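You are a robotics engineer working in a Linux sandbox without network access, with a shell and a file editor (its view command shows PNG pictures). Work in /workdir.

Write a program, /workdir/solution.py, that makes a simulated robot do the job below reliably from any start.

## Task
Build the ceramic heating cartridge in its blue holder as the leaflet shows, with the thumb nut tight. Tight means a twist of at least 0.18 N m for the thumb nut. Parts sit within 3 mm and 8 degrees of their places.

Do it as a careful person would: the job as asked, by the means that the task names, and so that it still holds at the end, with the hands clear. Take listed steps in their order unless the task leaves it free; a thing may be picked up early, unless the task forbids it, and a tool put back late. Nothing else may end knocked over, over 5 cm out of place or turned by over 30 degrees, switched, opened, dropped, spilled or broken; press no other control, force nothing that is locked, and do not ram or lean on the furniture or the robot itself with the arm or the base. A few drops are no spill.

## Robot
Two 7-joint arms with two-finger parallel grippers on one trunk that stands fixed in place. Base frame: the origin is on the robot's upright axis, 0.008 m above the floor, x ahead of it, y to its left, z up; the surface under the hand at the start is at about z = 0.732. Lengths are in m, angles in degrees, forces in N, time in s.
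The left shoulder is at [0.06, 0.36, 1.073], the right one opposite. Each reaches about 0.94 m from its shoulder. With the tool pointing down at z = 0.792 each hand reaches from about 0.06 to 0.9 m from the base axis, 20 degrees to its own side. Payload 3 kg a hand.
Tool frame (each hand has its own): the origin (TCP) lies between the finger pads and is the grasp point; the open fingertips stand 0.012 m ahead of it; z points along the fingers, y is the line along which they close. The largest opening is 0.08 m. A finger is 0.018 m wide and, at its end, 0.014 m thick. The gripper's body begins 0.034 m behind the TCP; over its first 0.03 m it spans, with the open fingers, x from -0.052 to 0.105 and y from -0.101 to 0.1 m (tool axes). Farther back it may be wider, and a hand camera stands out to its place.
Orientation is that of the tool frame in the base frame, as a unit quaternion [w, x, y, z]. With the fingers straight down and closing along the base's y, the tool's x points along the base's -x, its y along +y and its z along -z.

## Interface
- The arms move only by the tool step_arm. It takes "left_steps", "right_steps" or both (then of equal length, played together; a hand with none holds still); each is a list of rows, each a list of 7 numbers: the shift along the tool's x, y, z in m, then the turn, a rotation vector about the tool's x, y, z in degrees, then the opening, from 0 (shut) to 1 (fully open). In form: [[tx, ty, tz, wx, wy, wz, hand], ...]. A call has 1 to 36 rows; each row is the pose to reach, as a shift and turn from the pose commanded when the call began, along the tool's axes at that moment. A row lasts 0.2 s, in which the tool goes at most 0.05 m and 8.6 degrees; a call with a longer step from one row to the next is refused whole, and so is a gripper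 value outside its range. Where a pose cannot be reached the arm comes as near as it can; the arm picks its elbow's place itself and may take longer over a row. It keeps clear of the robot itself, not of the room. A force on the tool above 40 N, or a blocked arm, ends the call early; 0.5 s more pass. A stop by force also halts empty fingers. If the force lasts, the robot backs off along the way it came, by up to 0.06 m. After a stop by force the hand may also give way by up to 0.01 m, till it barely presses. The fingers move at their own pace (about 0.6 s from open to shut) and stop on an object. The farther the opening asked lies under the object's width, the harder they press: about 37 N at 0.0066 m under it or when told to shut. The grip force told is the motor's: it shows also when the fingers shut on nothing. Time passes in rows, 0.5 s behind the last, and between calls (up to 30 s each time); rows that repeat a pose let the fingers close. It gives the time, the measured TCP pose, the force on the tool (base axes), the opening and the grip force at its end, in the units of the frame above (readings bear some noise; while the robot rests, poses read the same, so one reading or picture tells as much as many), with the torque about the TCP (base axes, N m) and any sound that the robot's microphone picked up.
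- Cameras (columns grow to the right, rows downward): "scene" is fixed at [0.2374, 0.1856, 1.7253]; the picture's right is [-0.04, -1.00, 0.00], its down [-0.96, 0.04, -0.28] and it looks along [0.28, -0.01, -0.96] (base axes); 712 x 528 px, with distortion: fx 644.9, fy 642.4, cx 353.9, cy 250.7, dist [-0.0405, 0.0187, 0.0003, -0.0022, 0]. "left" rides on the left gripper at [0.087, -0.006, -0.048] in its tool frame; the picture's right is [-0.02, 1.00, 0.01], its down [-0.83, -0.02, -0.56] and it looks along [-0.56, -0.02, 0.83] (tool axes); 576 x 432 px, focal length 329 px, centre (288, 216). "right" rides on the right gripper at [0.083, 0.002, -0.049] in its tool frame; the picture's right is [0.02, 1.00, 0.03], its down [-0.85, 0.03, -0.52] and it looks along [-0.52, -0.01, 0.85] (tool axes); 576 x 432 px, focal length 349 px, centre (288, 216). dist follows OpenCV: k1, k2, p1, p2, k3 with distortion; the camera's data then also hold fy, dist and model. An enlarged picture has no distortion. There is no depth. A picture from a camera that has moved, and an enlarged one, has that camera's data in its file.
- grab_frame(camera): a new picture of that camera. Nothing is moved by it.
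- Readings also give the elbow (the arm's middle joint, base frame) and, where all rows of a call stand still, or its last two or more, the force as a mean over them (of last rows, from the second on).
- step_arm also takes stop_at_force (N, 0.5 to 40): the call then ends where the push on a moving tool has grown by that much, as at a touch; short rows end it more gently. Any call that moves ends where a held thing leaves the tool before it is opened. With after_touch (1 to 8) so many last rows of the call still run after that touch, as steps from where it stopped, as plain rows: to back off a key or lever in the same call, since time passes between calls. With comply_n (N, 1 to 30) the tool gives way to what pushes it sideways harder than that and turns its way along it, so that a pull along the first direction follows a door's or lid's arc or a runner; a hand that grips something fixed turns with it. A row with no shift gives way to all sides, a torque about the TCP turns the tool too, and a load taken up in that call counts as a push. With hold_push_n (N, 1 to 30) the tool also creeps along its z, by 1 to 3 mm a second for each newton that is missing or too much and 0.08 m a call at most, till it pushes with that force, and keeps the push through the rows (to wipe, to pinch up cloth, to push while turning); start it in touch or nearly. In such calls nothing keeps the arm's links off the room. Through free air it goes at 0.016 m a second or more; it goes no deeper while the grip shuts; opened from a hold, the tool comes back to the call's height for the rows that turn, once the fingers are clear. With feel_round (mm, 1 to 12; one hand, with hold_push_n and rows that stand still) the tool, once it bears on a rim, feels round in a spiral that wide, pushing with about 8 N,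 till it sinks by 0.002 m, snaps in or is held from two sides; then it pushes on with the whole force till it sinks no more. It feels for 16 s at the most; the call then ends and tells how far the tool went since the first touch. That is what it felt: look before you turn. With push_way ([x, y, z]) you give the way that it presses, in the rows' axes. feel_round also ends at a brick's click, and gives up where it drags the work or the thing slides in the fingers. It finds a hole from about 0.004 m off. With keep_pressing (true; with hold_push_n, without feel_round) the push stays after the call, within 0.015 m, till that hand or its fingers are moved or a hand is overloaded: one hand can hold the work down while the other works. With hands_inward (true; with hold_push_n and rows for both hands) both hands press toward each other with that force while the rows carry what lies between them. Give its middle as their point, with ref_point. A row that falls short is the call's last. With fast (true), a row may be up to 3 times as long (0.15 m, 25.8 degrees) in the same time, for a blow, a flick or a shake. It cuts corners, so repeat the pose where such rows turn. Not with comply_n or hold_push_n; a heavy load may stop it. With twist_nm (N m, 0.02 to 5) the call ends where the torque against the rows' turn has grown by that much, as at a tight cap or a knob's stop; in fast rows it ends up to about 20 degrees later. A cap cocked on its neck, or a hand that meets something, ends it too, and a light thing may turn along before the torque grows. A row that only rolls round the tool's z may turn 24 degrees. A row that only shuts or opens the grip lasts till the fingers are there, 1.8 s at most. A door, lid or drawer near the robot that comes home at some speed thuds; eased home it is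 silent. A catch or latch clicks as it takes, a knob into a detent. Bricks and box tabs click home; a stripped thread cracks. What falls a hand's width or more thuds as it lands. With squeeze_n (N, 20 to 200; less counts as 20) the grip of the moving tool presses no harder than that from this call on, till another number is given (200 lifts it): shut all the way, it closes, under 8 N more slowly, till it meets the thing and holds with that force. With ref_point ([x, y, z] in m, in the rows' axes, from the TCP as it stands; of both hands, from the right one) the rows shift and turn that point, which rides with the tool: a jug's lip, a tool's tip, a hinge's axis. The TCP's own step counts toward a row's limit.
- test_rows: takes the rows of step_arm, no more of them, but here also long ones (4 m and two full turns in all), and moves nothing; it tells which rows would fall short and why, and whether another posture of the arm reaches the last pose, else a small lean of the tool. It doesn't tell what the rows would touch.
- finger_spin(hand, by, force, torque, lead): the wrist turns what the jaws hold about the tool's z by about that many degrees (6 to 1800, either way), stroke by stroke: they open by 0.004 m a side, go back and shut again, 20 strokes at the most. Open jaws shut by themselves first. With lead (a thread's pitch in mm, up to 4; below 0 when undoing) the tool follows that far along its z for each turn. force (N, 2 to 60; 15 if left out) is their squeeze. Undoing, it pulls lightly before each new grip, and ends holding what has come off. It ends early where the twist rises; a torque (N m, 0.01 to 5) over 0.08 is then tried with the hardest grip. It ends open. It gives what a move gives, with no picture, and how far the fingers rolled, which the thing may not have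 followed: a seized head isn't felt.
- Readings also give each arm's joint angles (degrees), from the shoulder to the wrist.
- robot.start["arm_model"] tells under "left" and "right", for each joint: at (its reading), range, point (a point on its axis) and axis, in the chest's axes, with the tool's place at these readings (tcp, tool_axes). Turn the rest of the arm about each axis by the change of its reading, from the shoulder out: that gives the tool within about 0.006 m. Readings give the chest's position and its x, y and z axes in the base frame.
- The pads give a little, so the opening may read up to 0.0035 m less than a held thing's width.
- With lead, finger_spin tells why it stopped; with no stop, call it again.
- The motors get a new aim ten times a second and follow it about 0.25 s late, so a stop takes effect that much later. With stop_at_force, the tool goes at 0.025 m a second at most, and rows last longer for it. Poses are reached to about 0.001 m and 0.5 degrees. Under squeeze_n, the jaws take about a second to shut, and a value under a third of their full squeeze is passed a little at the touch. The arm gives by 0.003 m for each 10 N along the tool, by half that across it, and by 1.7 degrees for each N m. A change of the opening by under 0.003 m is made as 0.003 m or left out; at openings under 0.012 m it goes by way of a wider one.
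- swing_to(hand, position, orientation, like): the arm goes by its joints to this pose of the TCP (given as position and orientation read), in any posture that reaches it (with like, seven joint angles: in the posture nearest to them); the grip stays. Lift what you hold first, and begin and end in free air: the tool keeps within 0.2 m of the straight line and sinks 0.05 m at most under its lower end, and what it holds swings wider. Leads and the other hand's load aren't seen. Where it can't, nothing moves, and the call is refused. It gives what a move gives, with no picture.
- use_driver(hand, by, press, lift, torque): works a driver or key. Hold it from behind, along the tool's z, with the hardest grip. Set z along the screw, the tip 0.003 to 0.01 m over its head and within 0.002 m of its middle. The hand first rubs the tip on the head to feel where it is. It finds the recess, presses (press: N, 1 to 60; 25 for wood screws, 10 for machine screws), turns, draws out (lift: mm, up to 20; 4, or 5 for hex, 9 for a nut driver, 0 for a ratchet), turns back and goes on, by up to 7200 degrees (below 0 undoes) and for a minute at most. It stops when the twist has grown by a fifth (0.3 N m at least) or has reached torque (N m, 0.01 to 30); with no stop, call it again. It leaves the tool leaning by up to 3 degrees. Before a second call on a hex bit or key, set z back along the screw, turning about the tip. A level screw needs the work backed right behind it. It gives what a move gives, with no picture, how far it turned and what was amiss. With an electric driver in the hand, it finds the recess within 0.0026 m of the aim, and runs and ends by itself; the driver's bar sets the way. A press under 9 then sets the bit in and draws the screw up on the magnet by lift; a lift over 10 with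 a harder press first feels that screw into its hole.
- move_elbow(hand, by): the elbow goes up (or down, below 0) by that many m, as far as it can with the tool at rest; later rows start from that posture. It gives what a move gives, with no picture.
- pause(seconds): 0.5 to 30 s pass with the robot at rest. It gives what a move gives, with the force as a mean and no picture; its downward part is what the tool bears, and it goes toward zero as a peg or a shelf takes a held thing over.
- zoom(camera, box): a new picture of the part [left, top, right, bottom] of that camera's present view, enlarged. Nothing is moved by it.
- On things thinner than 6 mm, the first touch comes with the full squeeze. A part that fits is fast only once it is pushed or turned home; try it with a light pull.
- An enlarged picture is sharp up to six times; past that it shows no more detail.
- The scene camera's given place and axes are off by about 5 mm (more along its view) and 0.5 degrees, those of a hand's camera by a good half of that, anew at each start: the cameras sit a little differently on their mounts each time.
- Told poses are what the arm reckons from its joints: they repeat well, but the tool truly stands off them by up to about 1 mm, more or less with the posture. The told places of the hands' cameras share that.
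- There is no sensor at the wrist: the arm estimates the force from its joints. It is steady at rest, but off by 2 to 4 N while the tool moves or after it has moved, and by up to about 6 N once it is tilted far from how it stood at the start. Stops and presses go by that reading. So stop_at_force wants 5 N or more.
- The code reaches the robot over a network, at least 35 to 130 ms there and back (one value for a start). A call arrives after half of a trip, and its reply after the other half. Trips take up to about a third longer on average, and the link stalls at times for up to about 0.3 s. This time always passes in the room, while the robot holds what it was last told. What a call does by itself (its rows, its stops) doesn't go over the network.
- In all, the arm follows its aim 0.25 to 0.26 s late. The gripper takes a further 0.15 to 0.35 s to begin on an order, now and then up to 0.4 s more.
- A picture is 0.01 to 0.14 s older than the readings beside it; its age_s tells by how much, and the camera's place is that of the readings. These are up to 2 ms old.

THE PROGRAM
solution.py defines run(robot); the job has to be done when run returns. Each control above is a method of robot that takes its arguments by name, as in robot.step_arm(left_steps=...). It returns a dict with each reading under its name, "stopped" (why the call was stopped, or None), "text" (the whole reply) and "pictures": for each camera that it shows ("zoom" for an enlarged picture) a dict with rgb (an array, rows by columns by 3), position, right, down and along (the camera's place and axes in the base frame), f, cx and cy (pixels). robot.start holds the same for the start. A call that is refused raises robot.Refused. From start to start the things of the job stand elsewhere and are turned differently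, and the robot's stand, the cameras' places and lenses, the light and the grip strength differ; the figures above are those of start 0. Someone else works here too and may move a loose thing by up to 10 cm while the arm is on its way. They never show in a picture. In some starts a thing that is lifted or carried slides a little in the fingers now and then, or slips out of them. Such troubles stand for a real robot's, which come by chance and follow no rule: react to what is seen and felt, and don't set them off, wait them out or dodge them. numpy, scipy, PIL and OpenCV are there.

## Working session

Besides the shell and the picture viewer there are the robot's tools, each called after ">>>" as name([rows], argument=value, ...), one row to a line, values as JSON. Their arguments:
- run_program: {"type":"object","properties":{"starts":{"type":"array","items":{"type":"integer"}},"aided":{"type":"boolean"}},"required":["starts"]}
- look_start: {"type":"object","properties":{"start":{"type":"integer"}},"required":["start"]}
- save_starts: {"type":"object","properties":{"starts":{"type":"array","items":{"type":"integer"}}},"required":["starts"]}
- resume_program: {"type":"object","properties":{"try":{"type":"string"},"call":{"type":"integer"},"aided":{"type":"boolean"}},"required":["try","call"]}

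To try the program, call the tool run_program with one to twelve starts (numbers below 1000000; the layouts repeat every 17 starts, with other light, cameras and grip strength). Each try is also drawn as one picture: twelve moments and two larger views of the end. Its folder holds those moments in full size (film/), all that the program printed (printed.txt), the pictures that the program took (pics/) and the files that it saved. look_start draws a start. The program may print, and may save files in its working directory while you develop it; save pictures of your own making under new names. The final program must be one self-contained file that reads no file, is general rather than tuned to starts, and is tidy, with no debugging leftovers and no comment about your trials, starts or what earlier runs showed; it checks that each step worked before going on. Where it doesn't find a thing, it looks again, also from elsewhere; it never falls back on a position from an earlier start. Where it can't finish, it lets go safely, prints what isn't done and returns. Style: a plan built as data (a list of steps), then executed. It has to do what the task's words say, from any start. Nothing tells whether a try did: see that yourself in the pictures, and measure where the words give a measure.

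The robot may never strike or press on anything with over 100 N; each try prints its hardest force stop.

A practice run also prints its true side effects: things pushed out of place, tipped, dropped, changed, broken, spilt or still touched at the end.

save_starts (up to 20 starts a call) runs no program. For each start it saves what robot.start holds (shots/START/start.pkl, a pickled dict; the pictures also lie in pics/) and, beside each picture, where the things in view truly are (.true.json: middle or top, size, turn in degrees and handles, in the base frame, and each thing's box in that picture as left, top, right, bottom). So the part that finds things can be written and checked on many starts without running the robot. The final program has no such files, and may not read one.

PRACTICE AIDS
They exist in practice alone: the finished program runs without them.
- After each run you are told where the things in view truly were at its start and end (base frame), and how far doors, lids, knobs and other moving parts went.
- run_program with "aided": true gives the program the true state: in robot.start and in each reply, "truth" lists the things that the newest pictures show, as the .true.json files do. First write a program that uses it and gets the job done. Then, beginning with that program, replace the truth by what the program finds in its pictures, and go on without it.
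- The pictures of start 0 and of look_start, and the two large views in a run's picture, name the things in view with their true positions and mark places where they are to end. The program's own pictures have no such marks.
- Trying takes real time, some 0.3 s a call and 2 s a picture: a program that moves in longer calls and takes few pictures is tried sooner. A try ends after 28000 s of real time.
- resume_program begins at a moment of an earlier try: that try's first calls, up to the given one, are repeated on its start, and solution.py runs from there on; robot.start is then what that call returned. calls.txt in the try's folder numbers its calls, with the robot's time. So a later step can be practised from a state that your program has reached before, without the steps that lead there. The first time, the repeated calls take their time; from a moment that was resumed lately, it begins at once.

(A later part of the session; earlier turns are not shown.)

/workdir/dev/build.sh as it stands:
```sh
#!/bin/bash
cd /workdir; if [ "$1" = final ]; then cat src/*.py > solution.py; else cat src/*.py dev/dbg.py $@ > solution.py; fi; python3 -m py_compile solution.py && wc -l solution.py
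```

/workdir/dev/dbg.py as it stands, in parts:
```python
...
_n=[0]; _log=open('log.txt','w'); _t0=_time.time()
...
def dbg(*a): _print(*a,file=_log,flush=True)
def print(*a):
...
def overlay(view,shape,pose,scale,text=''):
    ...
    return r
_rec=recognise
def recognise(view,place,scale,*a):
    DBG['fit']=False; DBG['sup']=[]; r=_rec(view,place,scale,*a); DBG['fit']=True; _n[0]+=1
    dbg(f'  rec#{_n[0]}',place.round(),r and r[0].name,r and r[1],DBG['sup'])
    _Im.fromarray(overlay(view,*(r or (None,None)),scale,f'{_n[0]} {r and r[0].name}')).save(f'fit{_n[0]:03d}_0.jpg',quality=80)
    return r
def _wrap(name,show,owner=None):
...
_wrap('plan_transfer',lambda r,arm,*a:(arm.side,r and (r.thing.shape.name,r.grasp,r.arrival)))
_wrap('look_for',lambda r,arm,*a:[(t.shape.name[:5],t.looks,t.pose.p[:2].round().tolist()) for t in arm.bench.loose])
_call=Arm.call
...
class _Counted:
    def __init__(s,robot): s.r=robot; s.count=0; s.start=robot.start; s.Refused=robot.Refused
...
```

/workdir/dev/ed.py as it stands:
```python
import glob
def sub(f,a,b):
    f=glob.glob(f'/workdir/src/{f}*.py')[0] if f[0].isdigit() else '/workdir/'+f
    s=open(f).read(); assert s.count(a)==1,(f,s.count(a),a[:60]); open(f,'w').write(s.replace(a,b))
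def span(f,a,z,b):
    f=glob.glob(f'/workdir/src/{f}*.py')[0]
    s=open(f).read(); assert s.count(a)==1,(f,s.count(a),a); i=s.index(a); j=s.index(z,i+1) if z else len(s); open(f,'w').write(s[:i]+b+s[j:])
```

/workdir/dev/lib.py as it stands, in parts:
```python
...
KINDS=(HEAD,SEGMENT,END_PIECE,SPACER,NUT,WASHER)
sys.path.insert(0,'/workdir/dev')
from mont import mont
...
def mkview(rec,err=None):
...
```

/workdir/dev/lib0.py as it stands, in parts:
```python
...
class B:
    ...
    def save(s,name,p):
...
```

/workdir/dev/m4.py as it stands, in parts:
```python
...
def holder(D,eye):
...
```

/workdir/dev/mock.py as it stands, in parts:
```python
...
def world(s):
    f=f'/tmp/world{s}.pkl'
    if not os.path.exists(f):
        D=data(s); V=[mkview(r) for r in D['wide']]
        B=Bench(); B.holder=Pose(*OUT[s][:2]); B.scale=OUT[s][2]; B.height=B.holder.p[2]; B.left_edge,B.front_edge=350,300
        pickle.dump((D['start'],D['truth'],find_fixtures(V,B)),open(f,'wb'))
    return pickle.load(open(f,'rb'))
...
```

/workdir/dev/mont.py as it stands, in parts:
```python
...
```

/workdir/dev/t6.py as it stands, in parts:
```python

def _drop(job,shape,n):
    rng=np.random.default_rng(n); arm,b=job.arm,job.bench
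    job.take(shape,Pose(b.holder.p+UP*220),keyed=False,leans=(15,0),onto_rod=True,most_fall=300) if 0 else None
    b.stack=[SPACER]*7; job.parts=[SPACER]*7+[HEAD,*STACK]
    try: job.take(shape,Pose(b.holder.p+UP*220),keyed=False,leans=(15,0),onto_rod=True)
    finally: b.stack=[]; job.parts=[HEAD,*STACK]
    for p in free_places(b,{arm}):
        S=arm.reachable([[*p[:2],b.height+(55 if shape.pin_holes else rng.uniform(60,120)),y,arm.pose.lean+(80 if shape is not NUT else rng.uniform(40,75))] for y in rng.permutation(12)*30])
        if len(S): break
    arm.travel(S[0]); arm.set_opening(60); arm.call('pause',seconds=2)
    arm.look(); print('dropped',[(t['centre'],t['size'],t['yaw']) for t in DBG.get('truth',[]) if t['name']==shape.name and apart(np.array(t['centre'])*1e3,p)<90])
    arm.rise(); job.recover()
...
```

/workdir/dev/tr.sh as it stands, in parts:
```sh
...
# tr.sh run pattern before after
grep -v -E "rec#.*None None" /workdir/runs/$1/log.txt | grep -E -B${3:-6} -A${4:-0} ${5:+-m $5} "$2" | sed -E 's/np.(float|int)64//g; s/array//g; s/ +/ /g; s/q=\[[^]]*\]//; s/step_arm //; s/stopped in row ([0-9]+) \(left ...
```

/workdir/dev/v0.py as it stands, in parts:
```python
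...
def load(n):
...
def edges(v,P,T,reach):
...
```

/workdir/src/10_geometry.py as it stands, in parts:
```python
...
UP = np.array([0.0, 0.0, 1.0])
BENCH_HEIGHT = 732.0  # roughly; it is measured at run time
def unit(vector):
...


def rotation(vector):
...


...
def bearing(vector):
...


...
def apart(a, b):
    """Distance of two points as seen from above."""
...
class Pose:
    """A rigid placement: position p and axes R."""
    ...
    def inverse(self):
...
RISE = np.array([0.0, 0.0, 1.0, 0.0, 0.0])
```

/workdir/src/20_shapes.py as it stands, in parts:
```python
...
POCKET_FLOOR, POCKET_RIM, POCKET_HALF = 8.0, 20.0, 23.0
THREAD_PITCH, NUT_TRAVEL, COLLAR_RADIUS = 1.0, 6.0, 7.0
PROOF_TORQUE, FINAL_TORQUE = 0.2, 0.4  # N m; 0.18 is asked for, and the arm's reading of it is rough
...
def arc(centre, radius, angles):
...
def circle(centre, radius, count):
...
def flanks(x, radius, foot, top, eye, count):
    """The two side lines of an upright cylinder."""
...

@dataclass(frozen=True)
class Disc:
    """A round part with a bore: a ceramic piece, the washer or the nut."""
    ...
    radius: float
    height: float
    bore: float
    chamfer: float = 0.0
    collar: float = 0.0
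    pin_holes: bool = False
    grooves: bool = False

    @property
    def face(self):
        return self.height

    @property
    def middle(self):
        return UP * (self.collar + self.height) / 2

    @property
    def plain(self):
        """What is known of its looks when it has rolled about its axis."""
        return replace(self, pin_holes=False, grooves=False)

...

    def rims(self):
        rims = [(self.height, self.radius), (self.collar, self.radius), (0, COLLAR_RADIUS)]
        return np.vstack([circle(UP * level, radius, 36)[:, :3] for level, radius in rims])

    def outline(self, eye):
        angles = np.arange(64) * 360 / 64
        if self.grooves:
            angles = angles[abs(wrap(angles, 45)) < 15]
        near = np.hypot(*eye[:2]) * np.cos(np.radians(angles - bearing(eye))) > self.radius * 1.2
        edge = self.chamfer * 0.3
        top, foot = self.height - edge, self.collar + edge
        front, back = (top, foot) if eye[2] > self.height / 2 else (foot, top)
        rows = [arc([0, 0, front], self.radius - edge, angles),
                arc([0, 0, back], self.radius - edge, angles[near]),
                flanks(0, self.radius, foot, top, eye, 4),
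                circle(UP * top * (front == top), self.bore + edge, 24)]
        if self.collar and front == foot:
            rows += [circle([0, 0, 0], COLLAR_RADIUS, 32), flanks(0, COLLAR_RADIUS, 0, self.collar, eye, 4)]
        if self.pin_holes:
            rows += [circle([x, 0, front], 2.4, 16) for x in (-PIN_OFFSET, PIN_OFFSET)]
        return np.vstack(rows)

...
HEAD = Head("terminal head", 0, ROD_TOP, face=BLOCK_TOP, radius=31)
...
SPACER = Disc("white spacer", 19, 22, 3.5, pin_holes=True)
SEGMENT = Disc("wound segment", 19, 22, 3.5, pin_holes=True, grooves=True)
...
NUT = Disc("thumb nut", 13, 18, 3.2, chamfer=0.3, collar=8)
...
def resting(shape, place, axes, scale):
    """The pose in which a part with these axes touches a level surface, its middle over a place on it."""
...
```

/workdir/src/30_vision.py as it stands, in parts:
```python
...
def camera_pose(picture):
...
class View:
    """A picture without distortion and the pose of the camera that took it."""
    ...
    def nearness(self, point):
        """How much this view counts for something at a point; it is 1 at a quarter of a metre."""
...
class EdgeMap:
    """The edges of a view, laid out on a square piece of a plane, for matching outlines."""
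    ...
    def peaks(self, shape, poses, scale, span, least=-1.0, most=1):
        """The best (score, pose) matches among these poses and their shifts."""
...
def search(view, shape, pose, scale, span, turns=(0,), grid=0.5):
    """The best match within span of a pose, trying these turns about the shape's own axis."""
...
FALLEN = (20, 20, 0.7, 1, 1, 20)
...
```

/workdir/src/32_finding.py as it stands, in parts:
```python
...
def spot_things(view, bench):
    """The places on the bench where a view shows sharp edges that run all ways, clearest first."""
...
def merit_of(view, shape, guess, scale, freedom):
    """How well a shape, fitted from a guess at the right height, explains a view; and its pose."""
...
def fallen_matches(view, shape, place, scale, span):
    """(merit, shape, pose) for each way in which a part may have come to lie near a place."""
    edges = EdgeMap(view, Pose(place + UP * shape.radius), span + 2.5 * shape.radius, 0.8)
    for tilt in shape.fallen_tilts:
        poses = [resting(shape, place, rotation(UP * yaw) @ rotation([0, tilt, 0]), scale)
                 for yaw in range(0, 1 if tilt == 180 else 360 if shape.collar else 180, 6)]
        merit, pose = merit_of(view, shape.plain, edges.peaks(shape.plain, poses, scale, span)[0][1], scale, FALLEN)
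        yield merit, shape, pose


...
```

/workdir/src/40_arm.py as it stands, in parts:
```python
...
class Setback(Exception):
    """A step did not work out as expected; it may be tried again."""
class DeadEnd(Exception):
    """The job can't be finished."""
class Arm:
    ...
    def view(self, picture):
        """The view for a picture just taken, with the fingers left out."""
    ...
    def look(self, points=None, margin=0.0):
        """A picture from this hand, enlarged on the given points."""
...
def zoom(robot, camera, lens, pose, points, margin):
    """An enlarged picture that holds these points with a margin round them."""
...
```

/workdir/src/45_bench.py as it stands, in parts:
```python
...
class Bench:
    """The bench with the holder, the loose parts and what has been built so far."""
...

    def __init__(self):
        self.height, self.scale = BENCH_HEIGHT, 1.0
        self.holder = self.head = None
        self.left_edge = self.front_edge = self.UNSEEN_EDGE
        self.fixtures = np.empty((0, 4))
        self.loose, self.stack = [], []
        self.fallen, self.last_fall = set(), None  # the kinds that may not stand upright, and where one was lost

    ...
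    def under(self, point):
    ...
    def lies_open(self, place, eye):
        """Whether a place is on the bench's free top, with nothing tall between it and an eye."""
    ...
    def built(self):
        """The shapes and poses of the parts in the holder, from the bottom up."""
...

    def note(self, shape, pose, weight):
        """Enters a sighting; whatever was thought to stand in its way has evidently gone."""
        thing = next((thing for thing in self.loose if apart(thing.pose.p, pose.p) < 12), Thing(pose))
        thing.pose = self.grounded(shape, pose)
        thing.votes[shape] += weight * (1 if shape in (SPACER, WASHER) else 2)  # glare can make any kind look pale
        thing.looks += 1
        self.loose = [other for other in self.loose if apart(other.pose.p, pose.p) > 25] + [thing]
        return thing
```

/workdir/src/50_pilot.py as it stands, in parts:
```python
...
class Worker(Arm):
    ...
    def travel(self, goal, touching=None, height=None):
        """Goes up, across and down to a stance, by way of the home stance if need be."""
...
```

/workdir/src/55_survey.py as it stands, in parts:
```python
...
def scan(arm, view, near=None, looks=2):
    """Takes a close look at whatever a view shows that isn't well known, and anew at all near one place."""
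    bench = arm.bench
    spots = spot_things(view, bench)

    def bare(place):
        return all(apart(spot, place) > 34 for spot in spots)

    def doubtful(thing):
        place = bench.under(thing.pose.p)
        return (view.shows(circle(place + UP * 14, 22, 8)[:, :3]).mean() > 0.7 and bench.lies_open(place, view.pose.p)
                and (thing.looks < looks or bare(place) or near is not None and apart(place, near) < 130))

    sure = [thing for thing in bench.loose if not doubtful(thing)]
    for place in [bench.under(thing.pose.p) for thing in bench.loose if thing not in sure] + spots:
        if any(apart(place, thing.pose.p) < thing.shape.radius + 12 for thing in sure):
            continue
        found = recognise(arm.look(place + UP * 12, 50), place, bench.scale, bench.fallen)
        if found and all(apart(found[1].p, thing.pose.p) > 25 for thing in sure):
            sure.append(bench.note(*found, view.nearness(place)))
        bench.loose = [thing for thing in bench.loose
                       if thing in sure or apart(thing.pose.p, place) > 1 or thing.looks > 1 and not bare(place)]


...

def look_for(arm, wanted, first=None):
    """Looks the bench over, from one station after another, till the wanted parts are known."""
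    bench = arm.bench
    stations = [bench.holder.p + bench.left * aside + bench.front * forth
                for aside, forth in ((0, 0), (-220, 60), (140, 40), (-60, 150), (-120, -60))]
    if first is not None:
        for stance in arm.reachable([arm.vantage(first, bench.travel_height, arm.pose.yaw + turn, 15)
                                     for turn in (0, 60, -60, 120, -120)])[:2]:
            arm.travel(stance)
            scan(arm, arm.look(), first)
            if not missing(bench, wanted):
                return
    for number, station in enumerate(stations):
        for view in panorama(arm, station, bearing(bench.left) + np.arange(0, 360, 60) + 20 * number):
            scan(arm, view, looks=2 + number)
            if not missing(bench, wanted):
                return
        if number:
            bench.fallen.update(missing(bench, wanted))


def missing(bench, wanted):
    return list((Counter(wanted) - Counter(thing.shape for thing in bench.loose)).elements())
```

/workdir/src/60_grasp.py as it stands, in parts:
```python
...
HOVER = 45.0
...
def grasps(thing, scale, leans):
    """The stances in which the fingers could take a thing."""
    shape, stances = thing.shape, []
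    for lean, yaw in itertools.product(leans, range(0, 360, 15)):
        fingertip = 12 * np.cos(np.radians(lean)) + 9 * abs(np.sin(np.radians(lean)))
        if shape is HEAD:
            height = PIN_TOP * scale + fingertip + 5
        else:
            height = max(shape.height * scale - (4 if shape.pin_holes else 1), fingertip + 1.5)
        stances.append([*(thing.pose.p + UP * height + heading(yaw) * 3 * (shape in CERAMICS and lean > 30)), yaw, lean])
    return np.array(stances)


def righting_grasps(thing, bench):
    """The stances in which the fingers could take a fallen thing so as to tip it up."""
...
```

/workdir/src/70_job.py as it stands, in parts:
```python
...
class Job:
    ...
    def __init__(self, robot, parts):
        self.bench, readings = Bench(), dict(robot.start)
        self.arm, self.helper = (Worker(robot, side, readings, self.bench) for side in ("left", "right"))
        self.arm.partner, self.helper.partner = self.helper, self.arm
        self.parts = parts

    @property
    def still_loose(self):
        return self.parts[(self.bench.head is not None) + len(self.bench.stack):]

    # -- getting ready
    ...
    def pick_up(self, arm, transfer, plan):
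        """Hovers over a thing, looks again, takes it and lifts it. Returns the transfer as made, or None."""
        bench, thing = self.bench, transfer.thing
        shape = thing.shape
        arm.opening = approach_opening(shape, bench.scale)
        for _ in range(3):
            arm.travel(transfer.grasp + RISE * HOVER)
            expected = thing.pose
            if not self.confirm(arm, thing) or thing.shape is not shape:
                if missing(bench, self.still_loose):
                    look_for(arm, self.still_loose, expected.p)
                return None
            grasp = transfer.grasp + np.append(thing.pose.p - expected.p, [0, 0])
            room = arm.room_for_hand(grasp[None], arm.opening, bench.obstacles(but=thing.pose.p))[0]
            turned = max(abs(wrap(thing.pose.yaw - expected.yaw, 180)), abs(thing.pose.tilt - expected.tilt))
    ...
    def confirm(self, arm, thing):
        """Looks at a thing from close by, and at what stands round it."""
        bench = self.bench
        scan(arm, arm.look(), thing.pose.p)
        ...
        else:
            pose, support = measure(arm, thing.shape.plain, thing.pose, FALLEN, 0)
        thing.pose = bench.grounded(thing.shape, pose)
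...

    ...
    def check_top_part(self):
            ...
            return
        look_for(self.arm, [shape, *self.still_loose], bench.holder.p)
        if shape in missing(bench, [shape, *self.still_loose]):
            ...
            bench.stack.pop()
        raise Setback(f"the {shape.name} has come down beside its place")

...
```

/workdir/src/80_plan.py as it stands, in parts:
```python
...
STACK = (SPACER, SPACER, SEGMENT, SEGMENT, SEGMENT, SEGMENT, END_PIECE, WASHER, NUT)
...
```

```bash
cd /workdir && for s in 0 114; do R=runs/027_start$s; sed -n '/PRINT dropped/,/PRINT Trouble/p' $R/log.txt | grep -E "thumb nut|stop_at|PRINT" | sed -E 's/np.(float|int)64//g; s/array//g; s/ +/ /g; s/q=\[[^]]*\]//' | cut -c1-175; done; R=runs/027_start114;  python3 dev/mont.py /tmp/m.png 4 300 $(for s in 0 114; do R=runs/027_start$s; sed -n '/PRINT dropped/,/PRINT Trouble/p' $R/log.txt | grep -E "(rec|fit)#.*thumb nut" | sed -E 's/.*(rec|fit)#([0-9]+).*/\2/' | xargs printf "$R/fit%03d_0.jpg "; done)
```

```text
PRINT dropped [([0.514, 0.045, 0.741], [0.026, 0.025, 0.018], 67.0)] [130s]
PRINT Done: drop [134s]
 rec#97 [511. 46. 731.] thumb nut <[512.65 45.06 749.58] yaw 2.4 tilt 178.7> [0.2, 0.19, 0.41, 0.47, 0.09, 0.47, 0.41, 0.36, 0.59, 0.4]
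 PLAN_TRANSFER ('left', ('thumb nut', ([512.83, 44.84, 747.49, 525. , -25. ]), <[493.34 419.92 748.55] yaw 58.6 tilt 104.0>)) (0.4s)
 rec#106 [569. 13. 731.] thumb nut <[541.61 18.44 744.48] yaw -68.8 tilt 89.8> [0.08, 0.09, 0.22, 0.06, 0.17, 0.27, 0.22, 0.5, 0.16, 0.12]
PRINT Trouble with 'drop': neither hand can get at the thumb nut [161s]
PRINT dropped [([0.594, 0.03, 0.747], [0.025, 0.024, 0.018], 93.0)] [141s]
PRINT Done: drop [144s]
 rec#112 [ 662. -276. 737.] thumb nut <[ 670.58 -293.05 749.27] yaw -161.6 tilt 89.9> [0.14, 0.14, 0.2, 0.15, 0.17, 0.16, 0.2, 0.51, 0.15, 0.16]
 rec#114 [584. 33. 737.] thumb nut <[598.06 36.82 742.37] yaw -116.9 tilt 55.6> [0.13, 0.11, 0.25, 0.24, 0.14, 0.24, 0.26, 0.41, 0.17, 0.75]
 PLAN_TRANSFER ('left', ('thumb nut', ([ 593.35, 27.5 , 752.63, -116.78, 30.58]), <[622.34 410.66 736.63] yaw -46.9 tilt 0.0>)) (0.2s)
 rec#124 [606. 29. 737.] thumb nut <[597.7 36.82 742.31] yaw -117.9 tilt 56.3> [0.13, 0.17, 0.28, 0.28, 0.13, 0.28, 0.28, 0.35, 0.18, 0.79]
 PLAN_TRANSFER ('left', ('thumb nut', ([ 592.75, 27.53, 752.63, -118.01, 31.31]), <[622.34 410.66 736.63] yaw -47.9 tilt 0.0>)) (0.2s)
 rec#129 [607. 27. 737.] thumb nut <[597.72 36.65 742.3 ] yaw -118.1 tilt 56.6> [0.11, 0.16, 0.29, 0.21, 0.16, 0.26, 0.29, 0.29, 0.22, 0.76]
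 PLAN_TRANSFER ('left', ('thumb nut', ([ 592.73, 27.34, 752.63, -118.21, 31.58]), <[622.34 410.66 736.63] yaw -48.1 tilt 0.0>)) (0.2s)
 rec#133 [598. 37. 737.] thumb nut <[597.64 36.66 742.35] yaw -117.7 tilt 56.2> [0.12, 0.15, 0.3, 0.23, 0.15, 0.23, 0.29, 0.41, 0.22, 0.76]
 fit#137 confirm thumb nut <[597.63 36.67 742.72] yaw -118.0 tilt 56.7> sup 0.90 moved [-0.01 0.01 -0.1 ] 
#182 t=201.1 l step_arm n=5 {'stop_at_force': 8} p=[592.2 27.1 753.2] yaw -118.3 lean 31.8 w=40.1 g=0.0 F=[-0.1 -1.1 0.1] M=-0.01  
#188 t=215.2 l step_arm n=7 {'stop_at_force': 6} p=[620.6 412.7 751.5] yaw -48.2 lean -24.5 w=24.7 g=19.7 F=[ 0.6 -0.2 0.7] M=-0.22  stopped in row 7 (left hand): the force on
 PLAN_TRANSFER ('left', ('thumb nut', ([622.34, 410.66, 753.15, 330. , 0. ]), <[512.34 220.14 956.63] yaw -48.1 tilt 0.0>)) (0.4s)
 rec#138 [622. 411. 737.] thumb nut <[622.31 410.91 736.47] yaw -0.0 tilt 0.0> [0.14, 0.15, 0.6, 0.89, 0.15, 0.89, 0.6, 0.3, 0.24, 0.47]
 rec#139 [681. 463. 737.] thumb nut <[704.84 449.07 749.43] yaw 96.4 tilt 90.5> [0.15, 0.11, 0.27, 0.27, 0.19, 0.19, 0.27, 0.68, 0.23, 0.27]
 fit#142 confirm thumb nut <[622.24 410.93 736.57] yaw -0.0 tilt 0.0> sup 0.94 moved [-0.07 0.02 -0.06] [0.94]
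 PLAN_TRANSFER ('left', ('thumb nut', ([622.24, 410.93, 753.15, 330. , 0. ]), <[512.34 220.14 956.63] yaw -0.0 tilt 0.0>)) (0.5s)
 rec#143 [622. 411. 737.] thumb nut <[622.46 410.79 736.23] yaw -0.0 tilt 0.0> [0.14, 0.09, 0.57, 0.88, 0.05, 0.87, 0.57, 0.35, 0.24, 0.43]
 fit#146 confirm thumb nut <[622.26 410.94 736.6 ] yaw 0.0 tilt 0.0> sup 0.93 moved [-0.2 0.15 -0.03] [0.93]
#206 t=232.0 l step_arm n=5 {'stop_at_force': 8} p=[622.8 410.9 752.7] yaw -30.1 lean 0.2 w=38.9 g=0.1 F=[ 0.4 -0.3 1.1] M=0.04  
 fit#147 check_grip thumb nut <[622.02 411.57 737. ] yaw -0.0 tilt 0.0> sup 0.86 moved [-0.75 0.13 0.37] [0.86]
PRINT dropped [([0.633, 0.033, 0.747], [0.025, 0.024, 0.018], 22.0)] [248s]
PRINT Done: drop [252s]
 rec#151 [626. 32. 737.] thumb nut <[632.81 40.7 742.44] yaw -89.4 tilt 55.7> [0.12, 0.09, 0.22, 0.17, 0.13, 0.17, 0.22, 0.47, 0.18, 0.63]
 rec#154 [ 735. -140. 737.] thumb nut <[ 748.03 -155.31 749.88] yaw -174.2 tilt 91.9> [0.09, 0.08, 0.14, 0.13, 0.27, 0.69, 0.1, 0.36]
 rec#155 [ 817. -134. 737.] thumb nut <[ 825.26 -140.71 749.32] yaw -156.8 tilt 90.1> [0.16, 0.21, 0.16, 0.17, 0.24, 0.74, 0.14, 0.65]
 PLAN_TRANSFER ('left', ('thumb nut', ([632.91, 30.24, 752.63, -89.42, 30.74]), <[622.34 410.66 736.63] yaw -19.5 tilt 0.0>)) (0.2s)
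 rec#162 [689. 112. 737.] thumb nut <[702.19 101.84 742.63] yaw 7.1 tilt 55.4> [0.03, 0.03, 0.07, 0.06, 0.04, 0.07, 0.07, 0.11, 0.07, 0.71]
 rec#164 [624. 30. 737.] thumb nut <[633.25 40.47 742.4 ] yaw -89.0 tilt 56.4> [0.22, 0.18, 0.27, 0.3, 0.11, 0.3, 0.29, 0.29, 0.18, 0.67]
 PLAN_TRANSFER ('left', ('thumb nut', ([633.42, 29.93, 752.63, -89.09, 31.42]), <[622.34 410.66 736.63] yaw -18.9 tilt 0.0>)) (0.2s)
 rec#168 [702. 102. 737.] thumb nut <[701.3 109.69 742.72] yaw 7.1 tilt 55.7> [0.06, 0.12, 0.03, 0.05, 0.03, 0.12, 0.12, 0.67, 0.05, 0.7]
 rec#171 [624. 29. 737.] thumb nut <[633.18 40.29 742.09] yaw -89.0 tilt 55.9> [0.2, 0.16, 0.3, 0.18, 0.13, 0.27, 0.28, 0.24, 0.17, 0.68]
 PLAN_TRANSFER ('left', ('thumb nut', ([633.34, 29.81, 752.63, -89.13, 30.93]), <[622.34 410.66 736.63] yaw -19.0 tilt 0.0>)) (0.2s)
 rec#176 [701. 110. 737.] thumb nut <[702.73 101.19 742.71] yaw 7.2 tilt 55.7> [0.05, 0.03, 0.04, 0.04, 0.04, 0.05, 0.06, 0.07, 0.03, 0.7]
PRINT Trouble with 'drop': neither hand can get at the thumb nut [304s]
```

View /tmp/m.png

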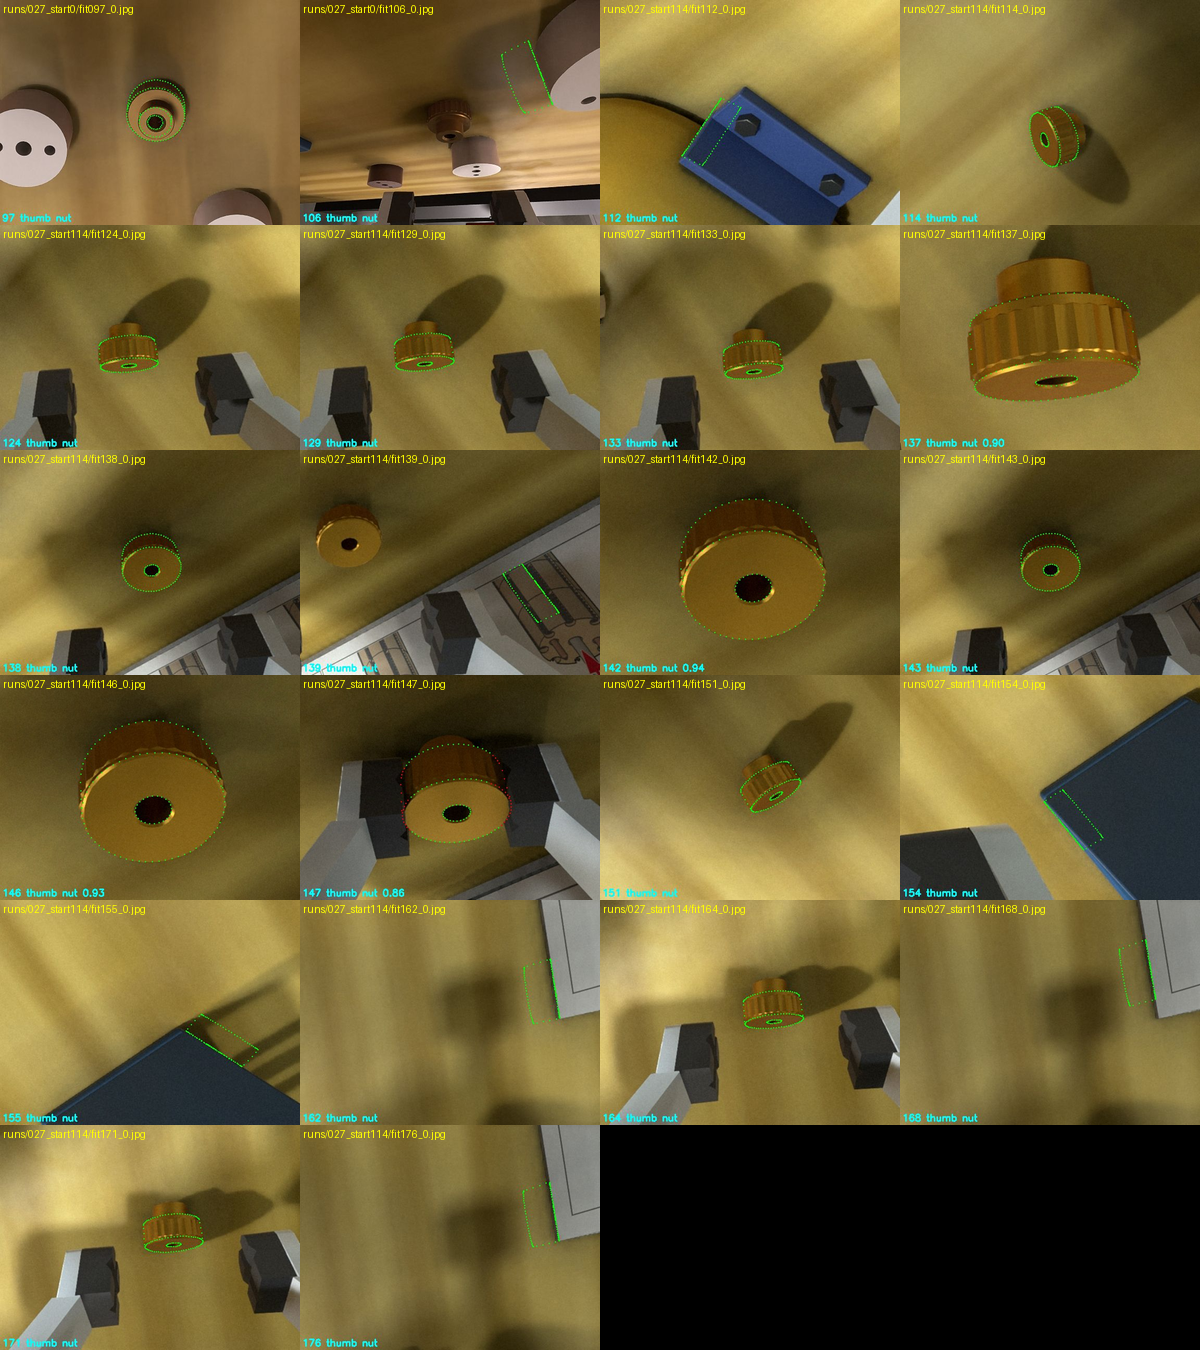

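```bash
cd /workdir && cat > /tmp/e4.py <<'EOF'
import sys; sys.path.insert(0,'/workdir/dev')
from ed import *
sub('20','1.0, 6.0, 7.0','1.0, 6.0, 7.5')
sub('20','''                circle(UP * top * (front == top), self.bore + edge, 24)]
        if self.collar and front == foot:
            rows += [circle([0, 0, 0], COLLAR_RADIUS, 32), flanks(0, COLLAR_RADIUS, 0, self.collar, eye, 4)]
''','''                circle(UP * top * (front == top), self.bore + edge, 24)]
''')
span('20','    @property\n    def plain','    def rims','''    @property
    def fallen(self):
        return FallenDisc(self.name, self.radius, self.height, self.bore, self.chamfer, self.collar)

''')
sub('20','''@dataclass(frozen=True)
class Head:''','''class FallenDisc(Disc):
    """A round part that may have rolled about its axis, and may be seen from any side."""

    @property
    def tilts(self):
        """The tilts at which it can come to rest."""
        return (90, 180, np.degrees(np.arctan2(self.collar, self.radius - COLLAR_RADIUS))) if self.collar else (90,)

    def outline(self, eye):
        rows = np.vstack([super().outline(eye), flanks(0, self.radius, self.collar, self.height, eye, 14)])
        if self.collar:
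            angles = np.arange(-180, 180, 10) if eye[2] < 0 else np.arange(-80, 81, 10)
            collar = np.vstack([arc([0, 0, 0], COLLAR_RADIUS, bearing(eye) + angles),
                                flanks(0, COLLAR_RADIUS, 0, self.collar, eye, 6)])
            toward = unit(eye - collar[:, :3])
            crossing = collar[:, :3] + toward * (self.collar - collar[:, 2:3]) / np.maximum(toward[:, 2:], 1e-3)
            rows = np.vstack([rows, collar[np.hypot(*crossing.T[:2]) > self.radius]])
        spots = np.round(unit(rows[:, :3] - eye) * np.linalg.norm(eye) / (0.12 * self.radius))
        return rows[np.unique(spots, axis=0, return_index=True)[1]]


@dataclass(frozen=True)
class Head:''')
span('32','    edges = EdgeMap(view, Pose(place + UP * shape.radius)','def recognise','''    edges, fallen = EdgeMap(view, Pose(place + UP * shape.radius), span + 2.5 * shape.radius, 0.8), shape.fallen
    for tilt in fallen.tilts:
        poses = [resting(shape, place, rotation(UP * yaw) @ rotation([0, tilt, 0]), scale)
                 for yaw in range(0, 1 if tilt == 180 else 360 if shape.collar else 180, 6)]
        merit, pose = merit_of(view, fallen, edges.peaks(fallen, poses, scale, span)[0][1], scale, FALLEN)
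        if merit > 0.55:
            yield merit, shape, pose


''')
sub('70','thing.shape.plain','thing.shape.fallen')
sub('70','arm.travel(transfer.grasp + RISE * HOVER)','arm.travel(transfer.grasp + RISE * (HOVER - 2 * min(transfer.grasp[4], 0)))')
sub('dev/dbg.py',"""    dbg(f'  rec#{_n[0]}'""","""    _pk.dump(dict(n=_n[0],png=cv2.imencode('.png',view.rgb)[1],f=view.focal,c=view.centre,p=view.pose.p,R=view.pose.R,clear=np.packbits(view.clear),place=place,scale=scale),_recs); _recs.flush()
    dbg(f'  rec#{_n[0]}'""")
sub('dev/dbg.py',"_rec=recognise\n","_rec=recognise; _recs=open('recs.pkl','wb')\n")
EOF
python3 /tmp/e4.py; dev/build.sh dev/t6.py; df -h /workdir | tail -1; du -sh runs; cat >> dev/lib.py <<'EOF'
def recs(run):
    """the recognise calls of a run: (n, view, place, scale)"""
    import re,json,os
    d=f'/workdir/runs/{run}/'
    if os.path.exists(d+'recs.pkl'):
        f=open(d+'recs.pkl','rb')
        while f.peek(1):
            c=pickle.load(f); v=View(dict(rgb=cv2.imdecode(c['png'],1),f=c['f'],cx=c['c'][0]+.5,cy=c['c'][1]+.5),Pose(c['p'],c['R']))
            v.clear=np.unpackbits(c['clear'])[:v.clear.size].reshape(v.clear.shape); yield c['n'],v,c['place'],c['scale']
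        return
    S=pickle.load(open(d+'state.pkl','rb')); Z=sorted(glob.glob(d+'pics/*zoom.png'))
    def sig(f):
        a=cv2.resize(cv2.imread(f)[:400,:,2],(48,32),interpolation=cv2.INTER_AREA).astype(float).ravel(); return (a-a.mean())/a.std()
    SG=np.array([sig(f) for f in Z]); err={'l':Pose(),'r':Pose()}; last=-1
    for l in open(d+'log.txt'):
        if l.startswith('#'): side=l.split()[2]; w=float(re.search(r'w=([-\d.]+)',l)[1])
        if 'CALIBRATE' in l:
            a=[np.array(x.split(','),float) for x in re.findall(r'array\(\[(.*?)\]',l)]; err[side]=Pose(a[0],rotation(a[1]))
            if side=='l': scale=float(re.search(r'float64\((.*?)\)',l)[1]); H=float(re.search(r'<\[(.*?)\]',l)[1].split()[2])
        if 'rec#' in l:
            n=int(re.search(r'rec#(\d+)',l)[1]); p=np.array(re.search(r'\[(.*?)\]',l)[1].split(),float); p[2]=H
            c=SG@sig(d+f'fit{n:03d}_0.jpg')/SG.shape[1]; c[:last+1]=0; k=np.argmax(c>c.max()-.002)
            if c.max()<.8: continue
            last=k; J=json.load(open(Z[k][:-3]+'json')); J['rgb']=np.array(Image.open(Z[k]).convert('RGB'))
            tool=camera_pose(J)@Pose(*S['mount'][side=='r'][0]).inverse()
            yield n,mkview((J,tool.p,tool.R,w),err[side]),p,scale
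EOF
cat > dev/evfall.py <<'EOF'
exec(open('/workdir/dev/lib.py').read())
cv2.setNumThreads(1)
from multiprocessing import Pool
def one(a):
    run,shape,lo,hi,T=a; out=[]
    for n,v,p,s in recs(run):
        if n>hi: break
        if n<lo: continue
        G=globals(); M=[]
        def mo(*a): r=MO(*a); M.append(r); return r
        G['merit_of']=mo; list(fallen_matches(v,shape,p,s,24)); m,pose=max(M,key=lambda r:r[0])
        true=any(np.hypot(*(p[:2]-t))<22 for t in T)
        out.append((true,round(m,2),n,round(pose.tilt)))
        if true or m>.5: Image.fromarray(overlay(v,shape.fallen,pose,s,f'{n} {m:.2f}')).save(f'/tmp/ev/{"T" if true else "F"}{m:.2f}_{run}_{n}.jpg')
    print(run,shape.name,'true',[o[1:] for o in out if o[0]],'\n  false',sorted([o[1:] for o in out if not o[0]])[::-1][:6],len(out))
MO=merit_of
import os; os.system('rm -rf /tmp/ev; mkdir /tmp/ev'); np.set_printoptions(legacy='1.25')
with Pool(2) as P: P.map(one,[('027_start0',NUT,90,200,[(514,45)]),('027_start114',NUT,105,200,[(594,30),(633,33)]),('025_start114',SEGMENT,180,400,[(535,79)])],1)
EOF
OMP_NUM_THREADS=1 python3 dev/evfall.py
```

```text
1928 solution.py
/dev/vda        252G  5.8G   76G   8% /
3.5G	runs
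027_start114 thumb nut true [(0.22, 105, 90), (0.78, 114, 57), (0.19, 115, 55), (0.78, 121, 57), (0.77, 124, 57), (0.73, 127, 57), (0.77, 129, 57), (0.75, 133, 57), (0.63, 151, 57), (0.69, 161, 57), (0.71, 164, 57), (0.13, 166, 56), (0.64, 169, 57), (0.68, 171, 57), (0.09, 174, 56), (0.63, 177, 57), (0.66, 179, 57), (0.09, 182, 180)] 
  false [(0.71, 139, 89), (0.48, 143, 55), (0.43, 138, 55), (0.43, 109, 55), (0.35, 180, 55), (0.35, 154, 91)] 74
027_start0 thumb nut true [(0.7, 97, 180), (0.7, 103, 179)] 
  false [(0.43, 98, 92), (0.42, 94, 92), (0.4, 105, 179), (0.4, 102, 90), (0.27, 95, 90), (0.26, 104, 90)] 16
025_start114 wound segment true [(0.68, 197, 90), (0.81, 203, 90), (0.74, 207, 90), (0.67, 220, 90), (0.7, 222, 90), (0.78, 233, 90), (0.77, 253, 90), (0.77, 255, 90), (0.76, 265, 89), (0.77, 274, 89), (0.78, 281, 90), (0.67, 287, 90), (0.72, 296, 90), (0.71, 316, 90), (0.74, 325, 90), (0.67, 327, 90), (0.77, 345, 90), (0.73, 352, 90), (0.73, 353, 90), (0.8, 364, 90), (0.78, 377, 89), (0.78, 385, 90), (0.73, 392, 90), (0.62, 397, 90)] 
  false [(0.77, 236, 90), (0.55, 350, 91), (0.47, 218, 91), (0.43, 280, 90), (0.42, 307, 90), (0.42, 303, 90)] 214
```

```bash
cd /workdir && python3 dev/mont.py /tmp/m.png 4 300 /tmp/ev/F* /tmp/ev/T0.70_027_start0* /tmp/ev/T0.62* /tmp/ev/T0.63*151* /tmp/ev/T0.77*124*; sed -n '/PLAN_TRANSFER.*525/,/PRINT Trouble/p' runs/027_start0/log.txt | grep -v "None) " | cut -c1-170
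```

```text
  PLAN_TRANSFER ('left', ('thumb nut', array([512.83,  44.84, 747.49, 525.  , -25.  ]), <[493.34 419.92 748.55] yaw 58.6 tilt 104.0>)) (0.4s)
#138 t=182.4 l step_arm n=23  p=[512.5  45.  793. ] yaw 165.3 lean -25.5 w=39.9 g=0.0 F=[ 0.3 -0.8 -1.2] M=-0.13 q=[  24   38    9  105    2   62 -164]  
  rec#101 [417. 139. 731.] brown end piece <[417.05 140.03 732.29] yaw 7.1 tilt 0.0> [0.59, 0.95, 0.13, 0.21, 0.43, 0.96, 0.59, 0.52, 0.2, 0.15]
  rec#102 [454.  36. 731.] white spacer <[455.25  35.9  732.17] yaw 174.4 tilt 0.0> [0.97, 0.84, 0.13, 0.17, 0.17, 0.84, 0.97, 0.23, 0.16, 0.15]
  rec#103 [513.  45. 731.] thick washer <[511.06  45.64 731.01] yaw 0.0 tilt 0.0> [0.23, 0.19, 0.56, 0.37, 0.24, 0.23, 0.56, 0.26, 0.56, 0.26]
  rec#104 [470. 117. 731.] None None [0.23, 0.13, 0.17, 0.22, 0.24, 0.24, 0.23, 0.39, 0.12, 0.07]
  rec#105 [542.  38. 731.] None None [0.24, 0.2, 0.21, 0.3, 0.15, 0.33, 0.43, 0.19, 0.43, 0.24]
  rec#106 [569.  13. 731.] thumb nut <[541.61  18.44 744.48] yaw -68.8 tilt 89.8> [0.08, 0.09, 0.22, 0.06, 0.17, 0.27, 0.22, 0.5, 0.16, 0.12]
  fit#107 confirm thick washer <[510.67  45.66 730.74] yaw 0.0 tilt 0.0> sup 0.63 moved [-1.39  0.02 -0.75] [0.63]
#147 t=187.0 r step_arm n=1  p=[ 450.4 -449.6 1092.4] yaw 20.1 lean -0.1 w=80.1 g=0.1 F=[-0.5 -0.4 -0.9] M=-0.17 q=[ 15 -30 -25 142 -14  66 -22]  
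#148 t=192.3 l step_arm n=23  p=[ 502.4  269.6 1067.9] yaw -78.9 lean -6.0 w=39.9 g=0.0 F=[-1.5 -1.   0.2] M=0.06 q=[  4 -18   6 139   9  57 -74]  
#149 t=193.9 l step_arm n=5  p=[ 501.4  334.9 1092.2] yaw -45.1 lean -0.1 w=39.9 g=0.0 F=[-2.4 -0.8 -3.5] M=0.03 q=[ -4 -19   7 136   3  63 -44]  
PRINT Trouble with 'drop': neither hand can get at the thumb nut [161s]
```

View /tmp/m.png

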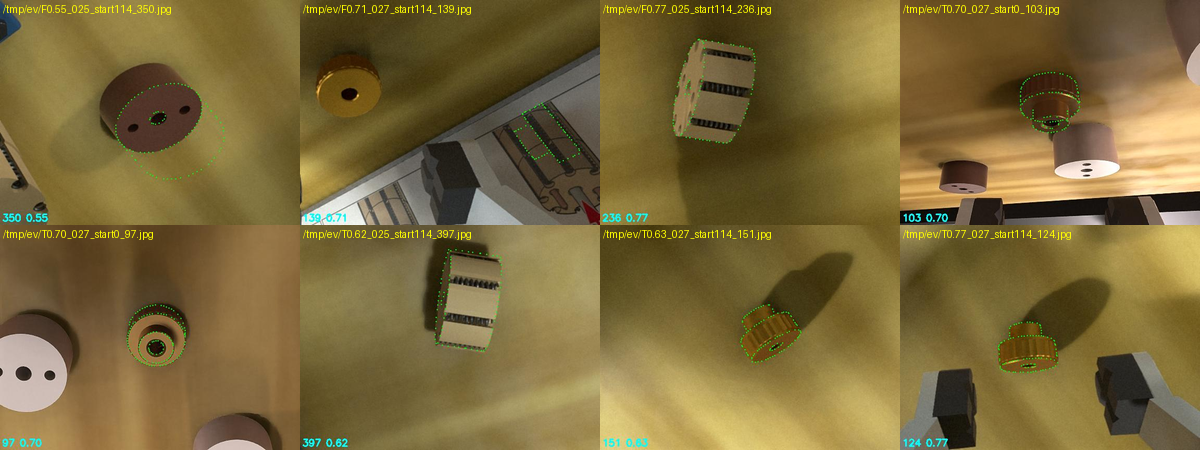

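```bash
cd /workdir && cat > /tmp/e5.py <<'EOF'
import sys,re; sys.path.insert(0,'/workdir/dev')
from ed import *
sub('45','''    def __init__(self):
        self.height, self.scale = BENCH_HEIGHT, 1.0''','''    def __init__(self, parts):
        self.parts, self.height, self.scale = parts, BENCH_HEIGHT, 1.0''')
sub('45','''    def note(self''','''    def missing(self, upright=False):
        """The parts that are neither built in nor known to be on the bench (or to stand upright on it)."""
        known = [thing.shape for thing in self.loose if thing.upright or not upright]
        return list((Counter(self.parts) - Counter(known + [shape for shape, _ in self.built()])).elements())

    def note(self''')
span('55','\n\ndef missing',None,'')
sub('55','def look_for(arm, wanted, first=None):\n    """Looks the bench over, from one station after another, till the wanted parts are known."""',
 'def look_around(arm, first=None):\n    """Looks the bench over, first near one place and then from station after station, till no part is missing."""')
sub('55','''        found = recognise(arm.look(place + UP * 12, 50), place, bench.scale, bench.fallen)
        if found and all(apart(found[1].p, thing.pose.p) > 25 for thing in sure):
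            sure.append(bench.note(*found, view.nearness(place)))
''','''        shape, pose = recognise(arm.look(place + UP * 12, 50), place, bench.scale, fallen) or (None, None)
        if (shape and all(apart(pose.p, thing.pose.p) > 25 for thing in sure)
                and (pose.tilt < 30 or bench.lies_open(bench.under(pose.p), view.pose.p))):
            sure.append(bench.note(shape, pose, view.nearness(place)))
''')
sub('55','    spots = spot_things(view, bench)\n','    spots, fallen = spot_things(view, bench), bench.fallen.intersection(bench.missing(upright=True))\n')
sub('70','''        self.parts = parts

    @property
    def still_loose(self):
        return self.parts[(self.bench.head is not None) + len(self.bench.stack):]
''','')
sub('70','Bench(), dict','Bench(parts), dict')
span('70','        look_for(self.arm, [shape, *self','        raise Setback(f"the {shape.name} has come down','''        if shape is HEAD:
            bench.head = None
        else:
            bench.stack.pop()
        bench.fallen.add(shape)
        look_around(self.arm, bench.holder.p)
        if shape in bench.missing():
            raise DeadEnd(f"the {shape.name} is seen neither in its place nor on the bench")
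''')
for f in ('55_survey','70_job'):
    p=f'/workdir/src/{f}.py'; s=open(p).read()
    s=re.sub(r'missing\(((?:self\.)?bench), (wanted|self\.still_loose)\)',r'\1.missing()',s)
    s=re.sub(r'look_for\(((?:self\.)?arm), self\.still_loose',r'look_around(\1',s); open(p,'w').write(s)
sub('dev/dbg.py',"_wrap('look_for'","_wrap('look_around'")
sub('dev/mock.py',"B=Bench();","B=Bench([]);")
s=open('/workdir/dev/t6.py').read().replace('job.parts=[SPACER]*7+[HEAD,*STACK]','pass').replace('; job.parts=[HEAD,*STACK]',''); open('/workdir/dev/t6.py','w').write(s)
EOF
python3 /tmp/e5.py; grep -n "still_loose\|look_for\|wanted" src/*; dev/build.sh dev/t6.py; rm -rf runs/01[2-3]_* runs/01[5-8]_* runs/02[0-4]_*
```

```text
src/50_pilot.py:93:    def leaves_room(self, stops, wanted, touching=None, height=None):
src/50_pilot.py:94:        """Which of many tours leave the wanted room, or as much as the arm has on rising from here."""
src/50_pilot.py:97:        return room >= np.clip(here[0] - 1, -4, wanted)
1926 solution.py
```

>>> run_program(starts=[0,114], aided=true)

```text
start 0: the program ran to its end; ended at 1187 s after 1260 calls; force stops 0; side effects: none; picture: runs/028_start0/film.png
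truly, at the start (base frame, m): terminal head middle [0.581, 0.374, 0.832], turned 145.0 degrees; white spacer middle [0.455, 0.036, 0.743], turned -6.0 degrees; white spacer middle [0.549, -0.019, 0.743], turned -20.0 degrees; wound segment middle [0.642, 0.276, 0.743], turned -119.0 degrees; wound segment middle [0.456, 0.297, 0.743], turned -61.0 degrees; wound segment middle [0.594, 0.135, 0.743], turned -146.0 degrees; wound segment middle [0.675, 0.063, 0.743], turned 99.0 degrees; brown end piece middle [0.417, 0.139, 0.741], turned 7.0 degrees; thick washer middle [0.763, -0.013, 0.736], turned 139.0 degrees; thumb nut middle [0.679, 0.159, 0.741], turned 83.0 degrees
truly, at the end (base frame, m): terminal head middle [0.581, 0.374, 0.832], turned 145.0 degrees; white spacer middle [0.455, 0.036, 0.743], turned -6.0 degrees; white spacer middle [0.549, -0.019, 0.743], turned -20.0 degrees; wound segment middle [0.642, 0.276, 0.743], turned -119.0 degrees; wound segment middle [0.456, 0.297, 0.743], turned -61.0 degrees; wound segment middle [0.593, 0.136, 0.743], turned -145.0 degrees; wound segment middle [0.675, 0.063, 0.743], turned 99.0 degrees; brown end piece middle [0.417, 0.139, 0.741], turned 7.0 degrees; thick washer middle [0.763, -0.013, 0.736], turned 139.0 degrees; thumb nut middle [0.619, 0.118, 0.743], turned 124.0 degrees; round cover middle [0.694, -0.411, 0.898], turned -88.0 degrees; cartridge leaflet middle [0.851, 0.294, 0.868], turned -84.0 degrees; small boiler middle [0.705, -0.41, 0.808], turned -88.0 degrees
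dropped [([0.515, 0.043, 0.741], [0.026, 0.025, 0.018], 38.0)]
Trouble with 'drop': neither hand can get at the thumb nut
dropped []
Trouble with 'drop': no thumb nut is in sight
Trouble with 'drop': no thumb nut is in sight
Trouble with 'drop': no thumb nut is in sight
Trouble with 'drop': no thumb nut is in sight
Not done: drop; drop; drop; drop; drop; drop; drop

start 114: the program ran to its end; ended at 213 s after 172 calls; force stops 0; side effects: none; picture: runs/028_start114/film.png
truly, at the start (base frame, m): terminal head middle [0.372, 0.215, 0.834], turned -98.0 degrees; white spacer middle [0.405, 0.459, 0.747], turned 175.0 degrees; white spacer middle [0.443, 0.265, 0.747], turned 124.0 degrees; wound segment middle [0.636, -0.08, 0.747], turned -40.0 degrees; wound segment middle [0.445, 0.035, 0.747], turned -50.0 degrees; wound segment middle [0.537, 0.356, 0.747], turned 90.0 degrees; wound segment middle [0.533, 0.096, 0.747], turned 56.0 degrees; brown end piece middle [0.445, 0.34, 0.745], turned -16.0 degrees; thick washer middle [0.611, 0.261, 0.74], turned -85.0 degrees; thumb nut middle [0.542, -0.012, 0.745], turned -121.0 degrees; cartridge leaflet middle [0.796, 0.313, 0.869], turned -83.0 degrees; copper short element middle [0.772, -0.186, 0.802], turned -85.0 degrees
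truly, at the end (base frame, m): terminal head middle [0.372, 0.215, 0.834], turned -98.0 degrees; white spacer middle [0.443, 0.265, 0.747], turned 124.0 degrees; wound segment middle [0.636, -0.08, 0.747], turned -40.0 degrees; wound segment middle [0.445, 0.035, 0.747], turned -50.0 degrees; wound segment middle [0.537, 0.356, 0.747], turned 90.0 degrees; wound segment middle [0.533, 0.096, 0.747], turned 56.0 degrees; brown end piece middle [0.445, 0.34, 0.745], turned -16.0 degrees; thick washer middle [0.611, 0.261, 0.74], turned -85.0 degrees; thumb nut middle [0.613, 0.403, 0.747], turned -40.0 degrees; round cover middle [0.702, -0.394, 0.901], turned -85.0 degrees; small boiler middle [0.713, -0.393, 0.812], turned -85.0 degrees; cartridge leaflet middle [0.796, 0.313, 0.869], turned -83.0 degrees
dropped [([0.612, -0.004, 0.745], [0.025, 0.024, 0.018], -17.0)]
Trouble with 'drop': neither hand can get at the thumb nut
Trouble with 'drop': neither hand can get at the thumb nut
Trouble with 'drop': neither hand can get at the thumb nut
Trouble with 'drop': neither hand can get at the thumb nut
Not done: drop; drop; drop; drop; drop; drop; drop; drop
```

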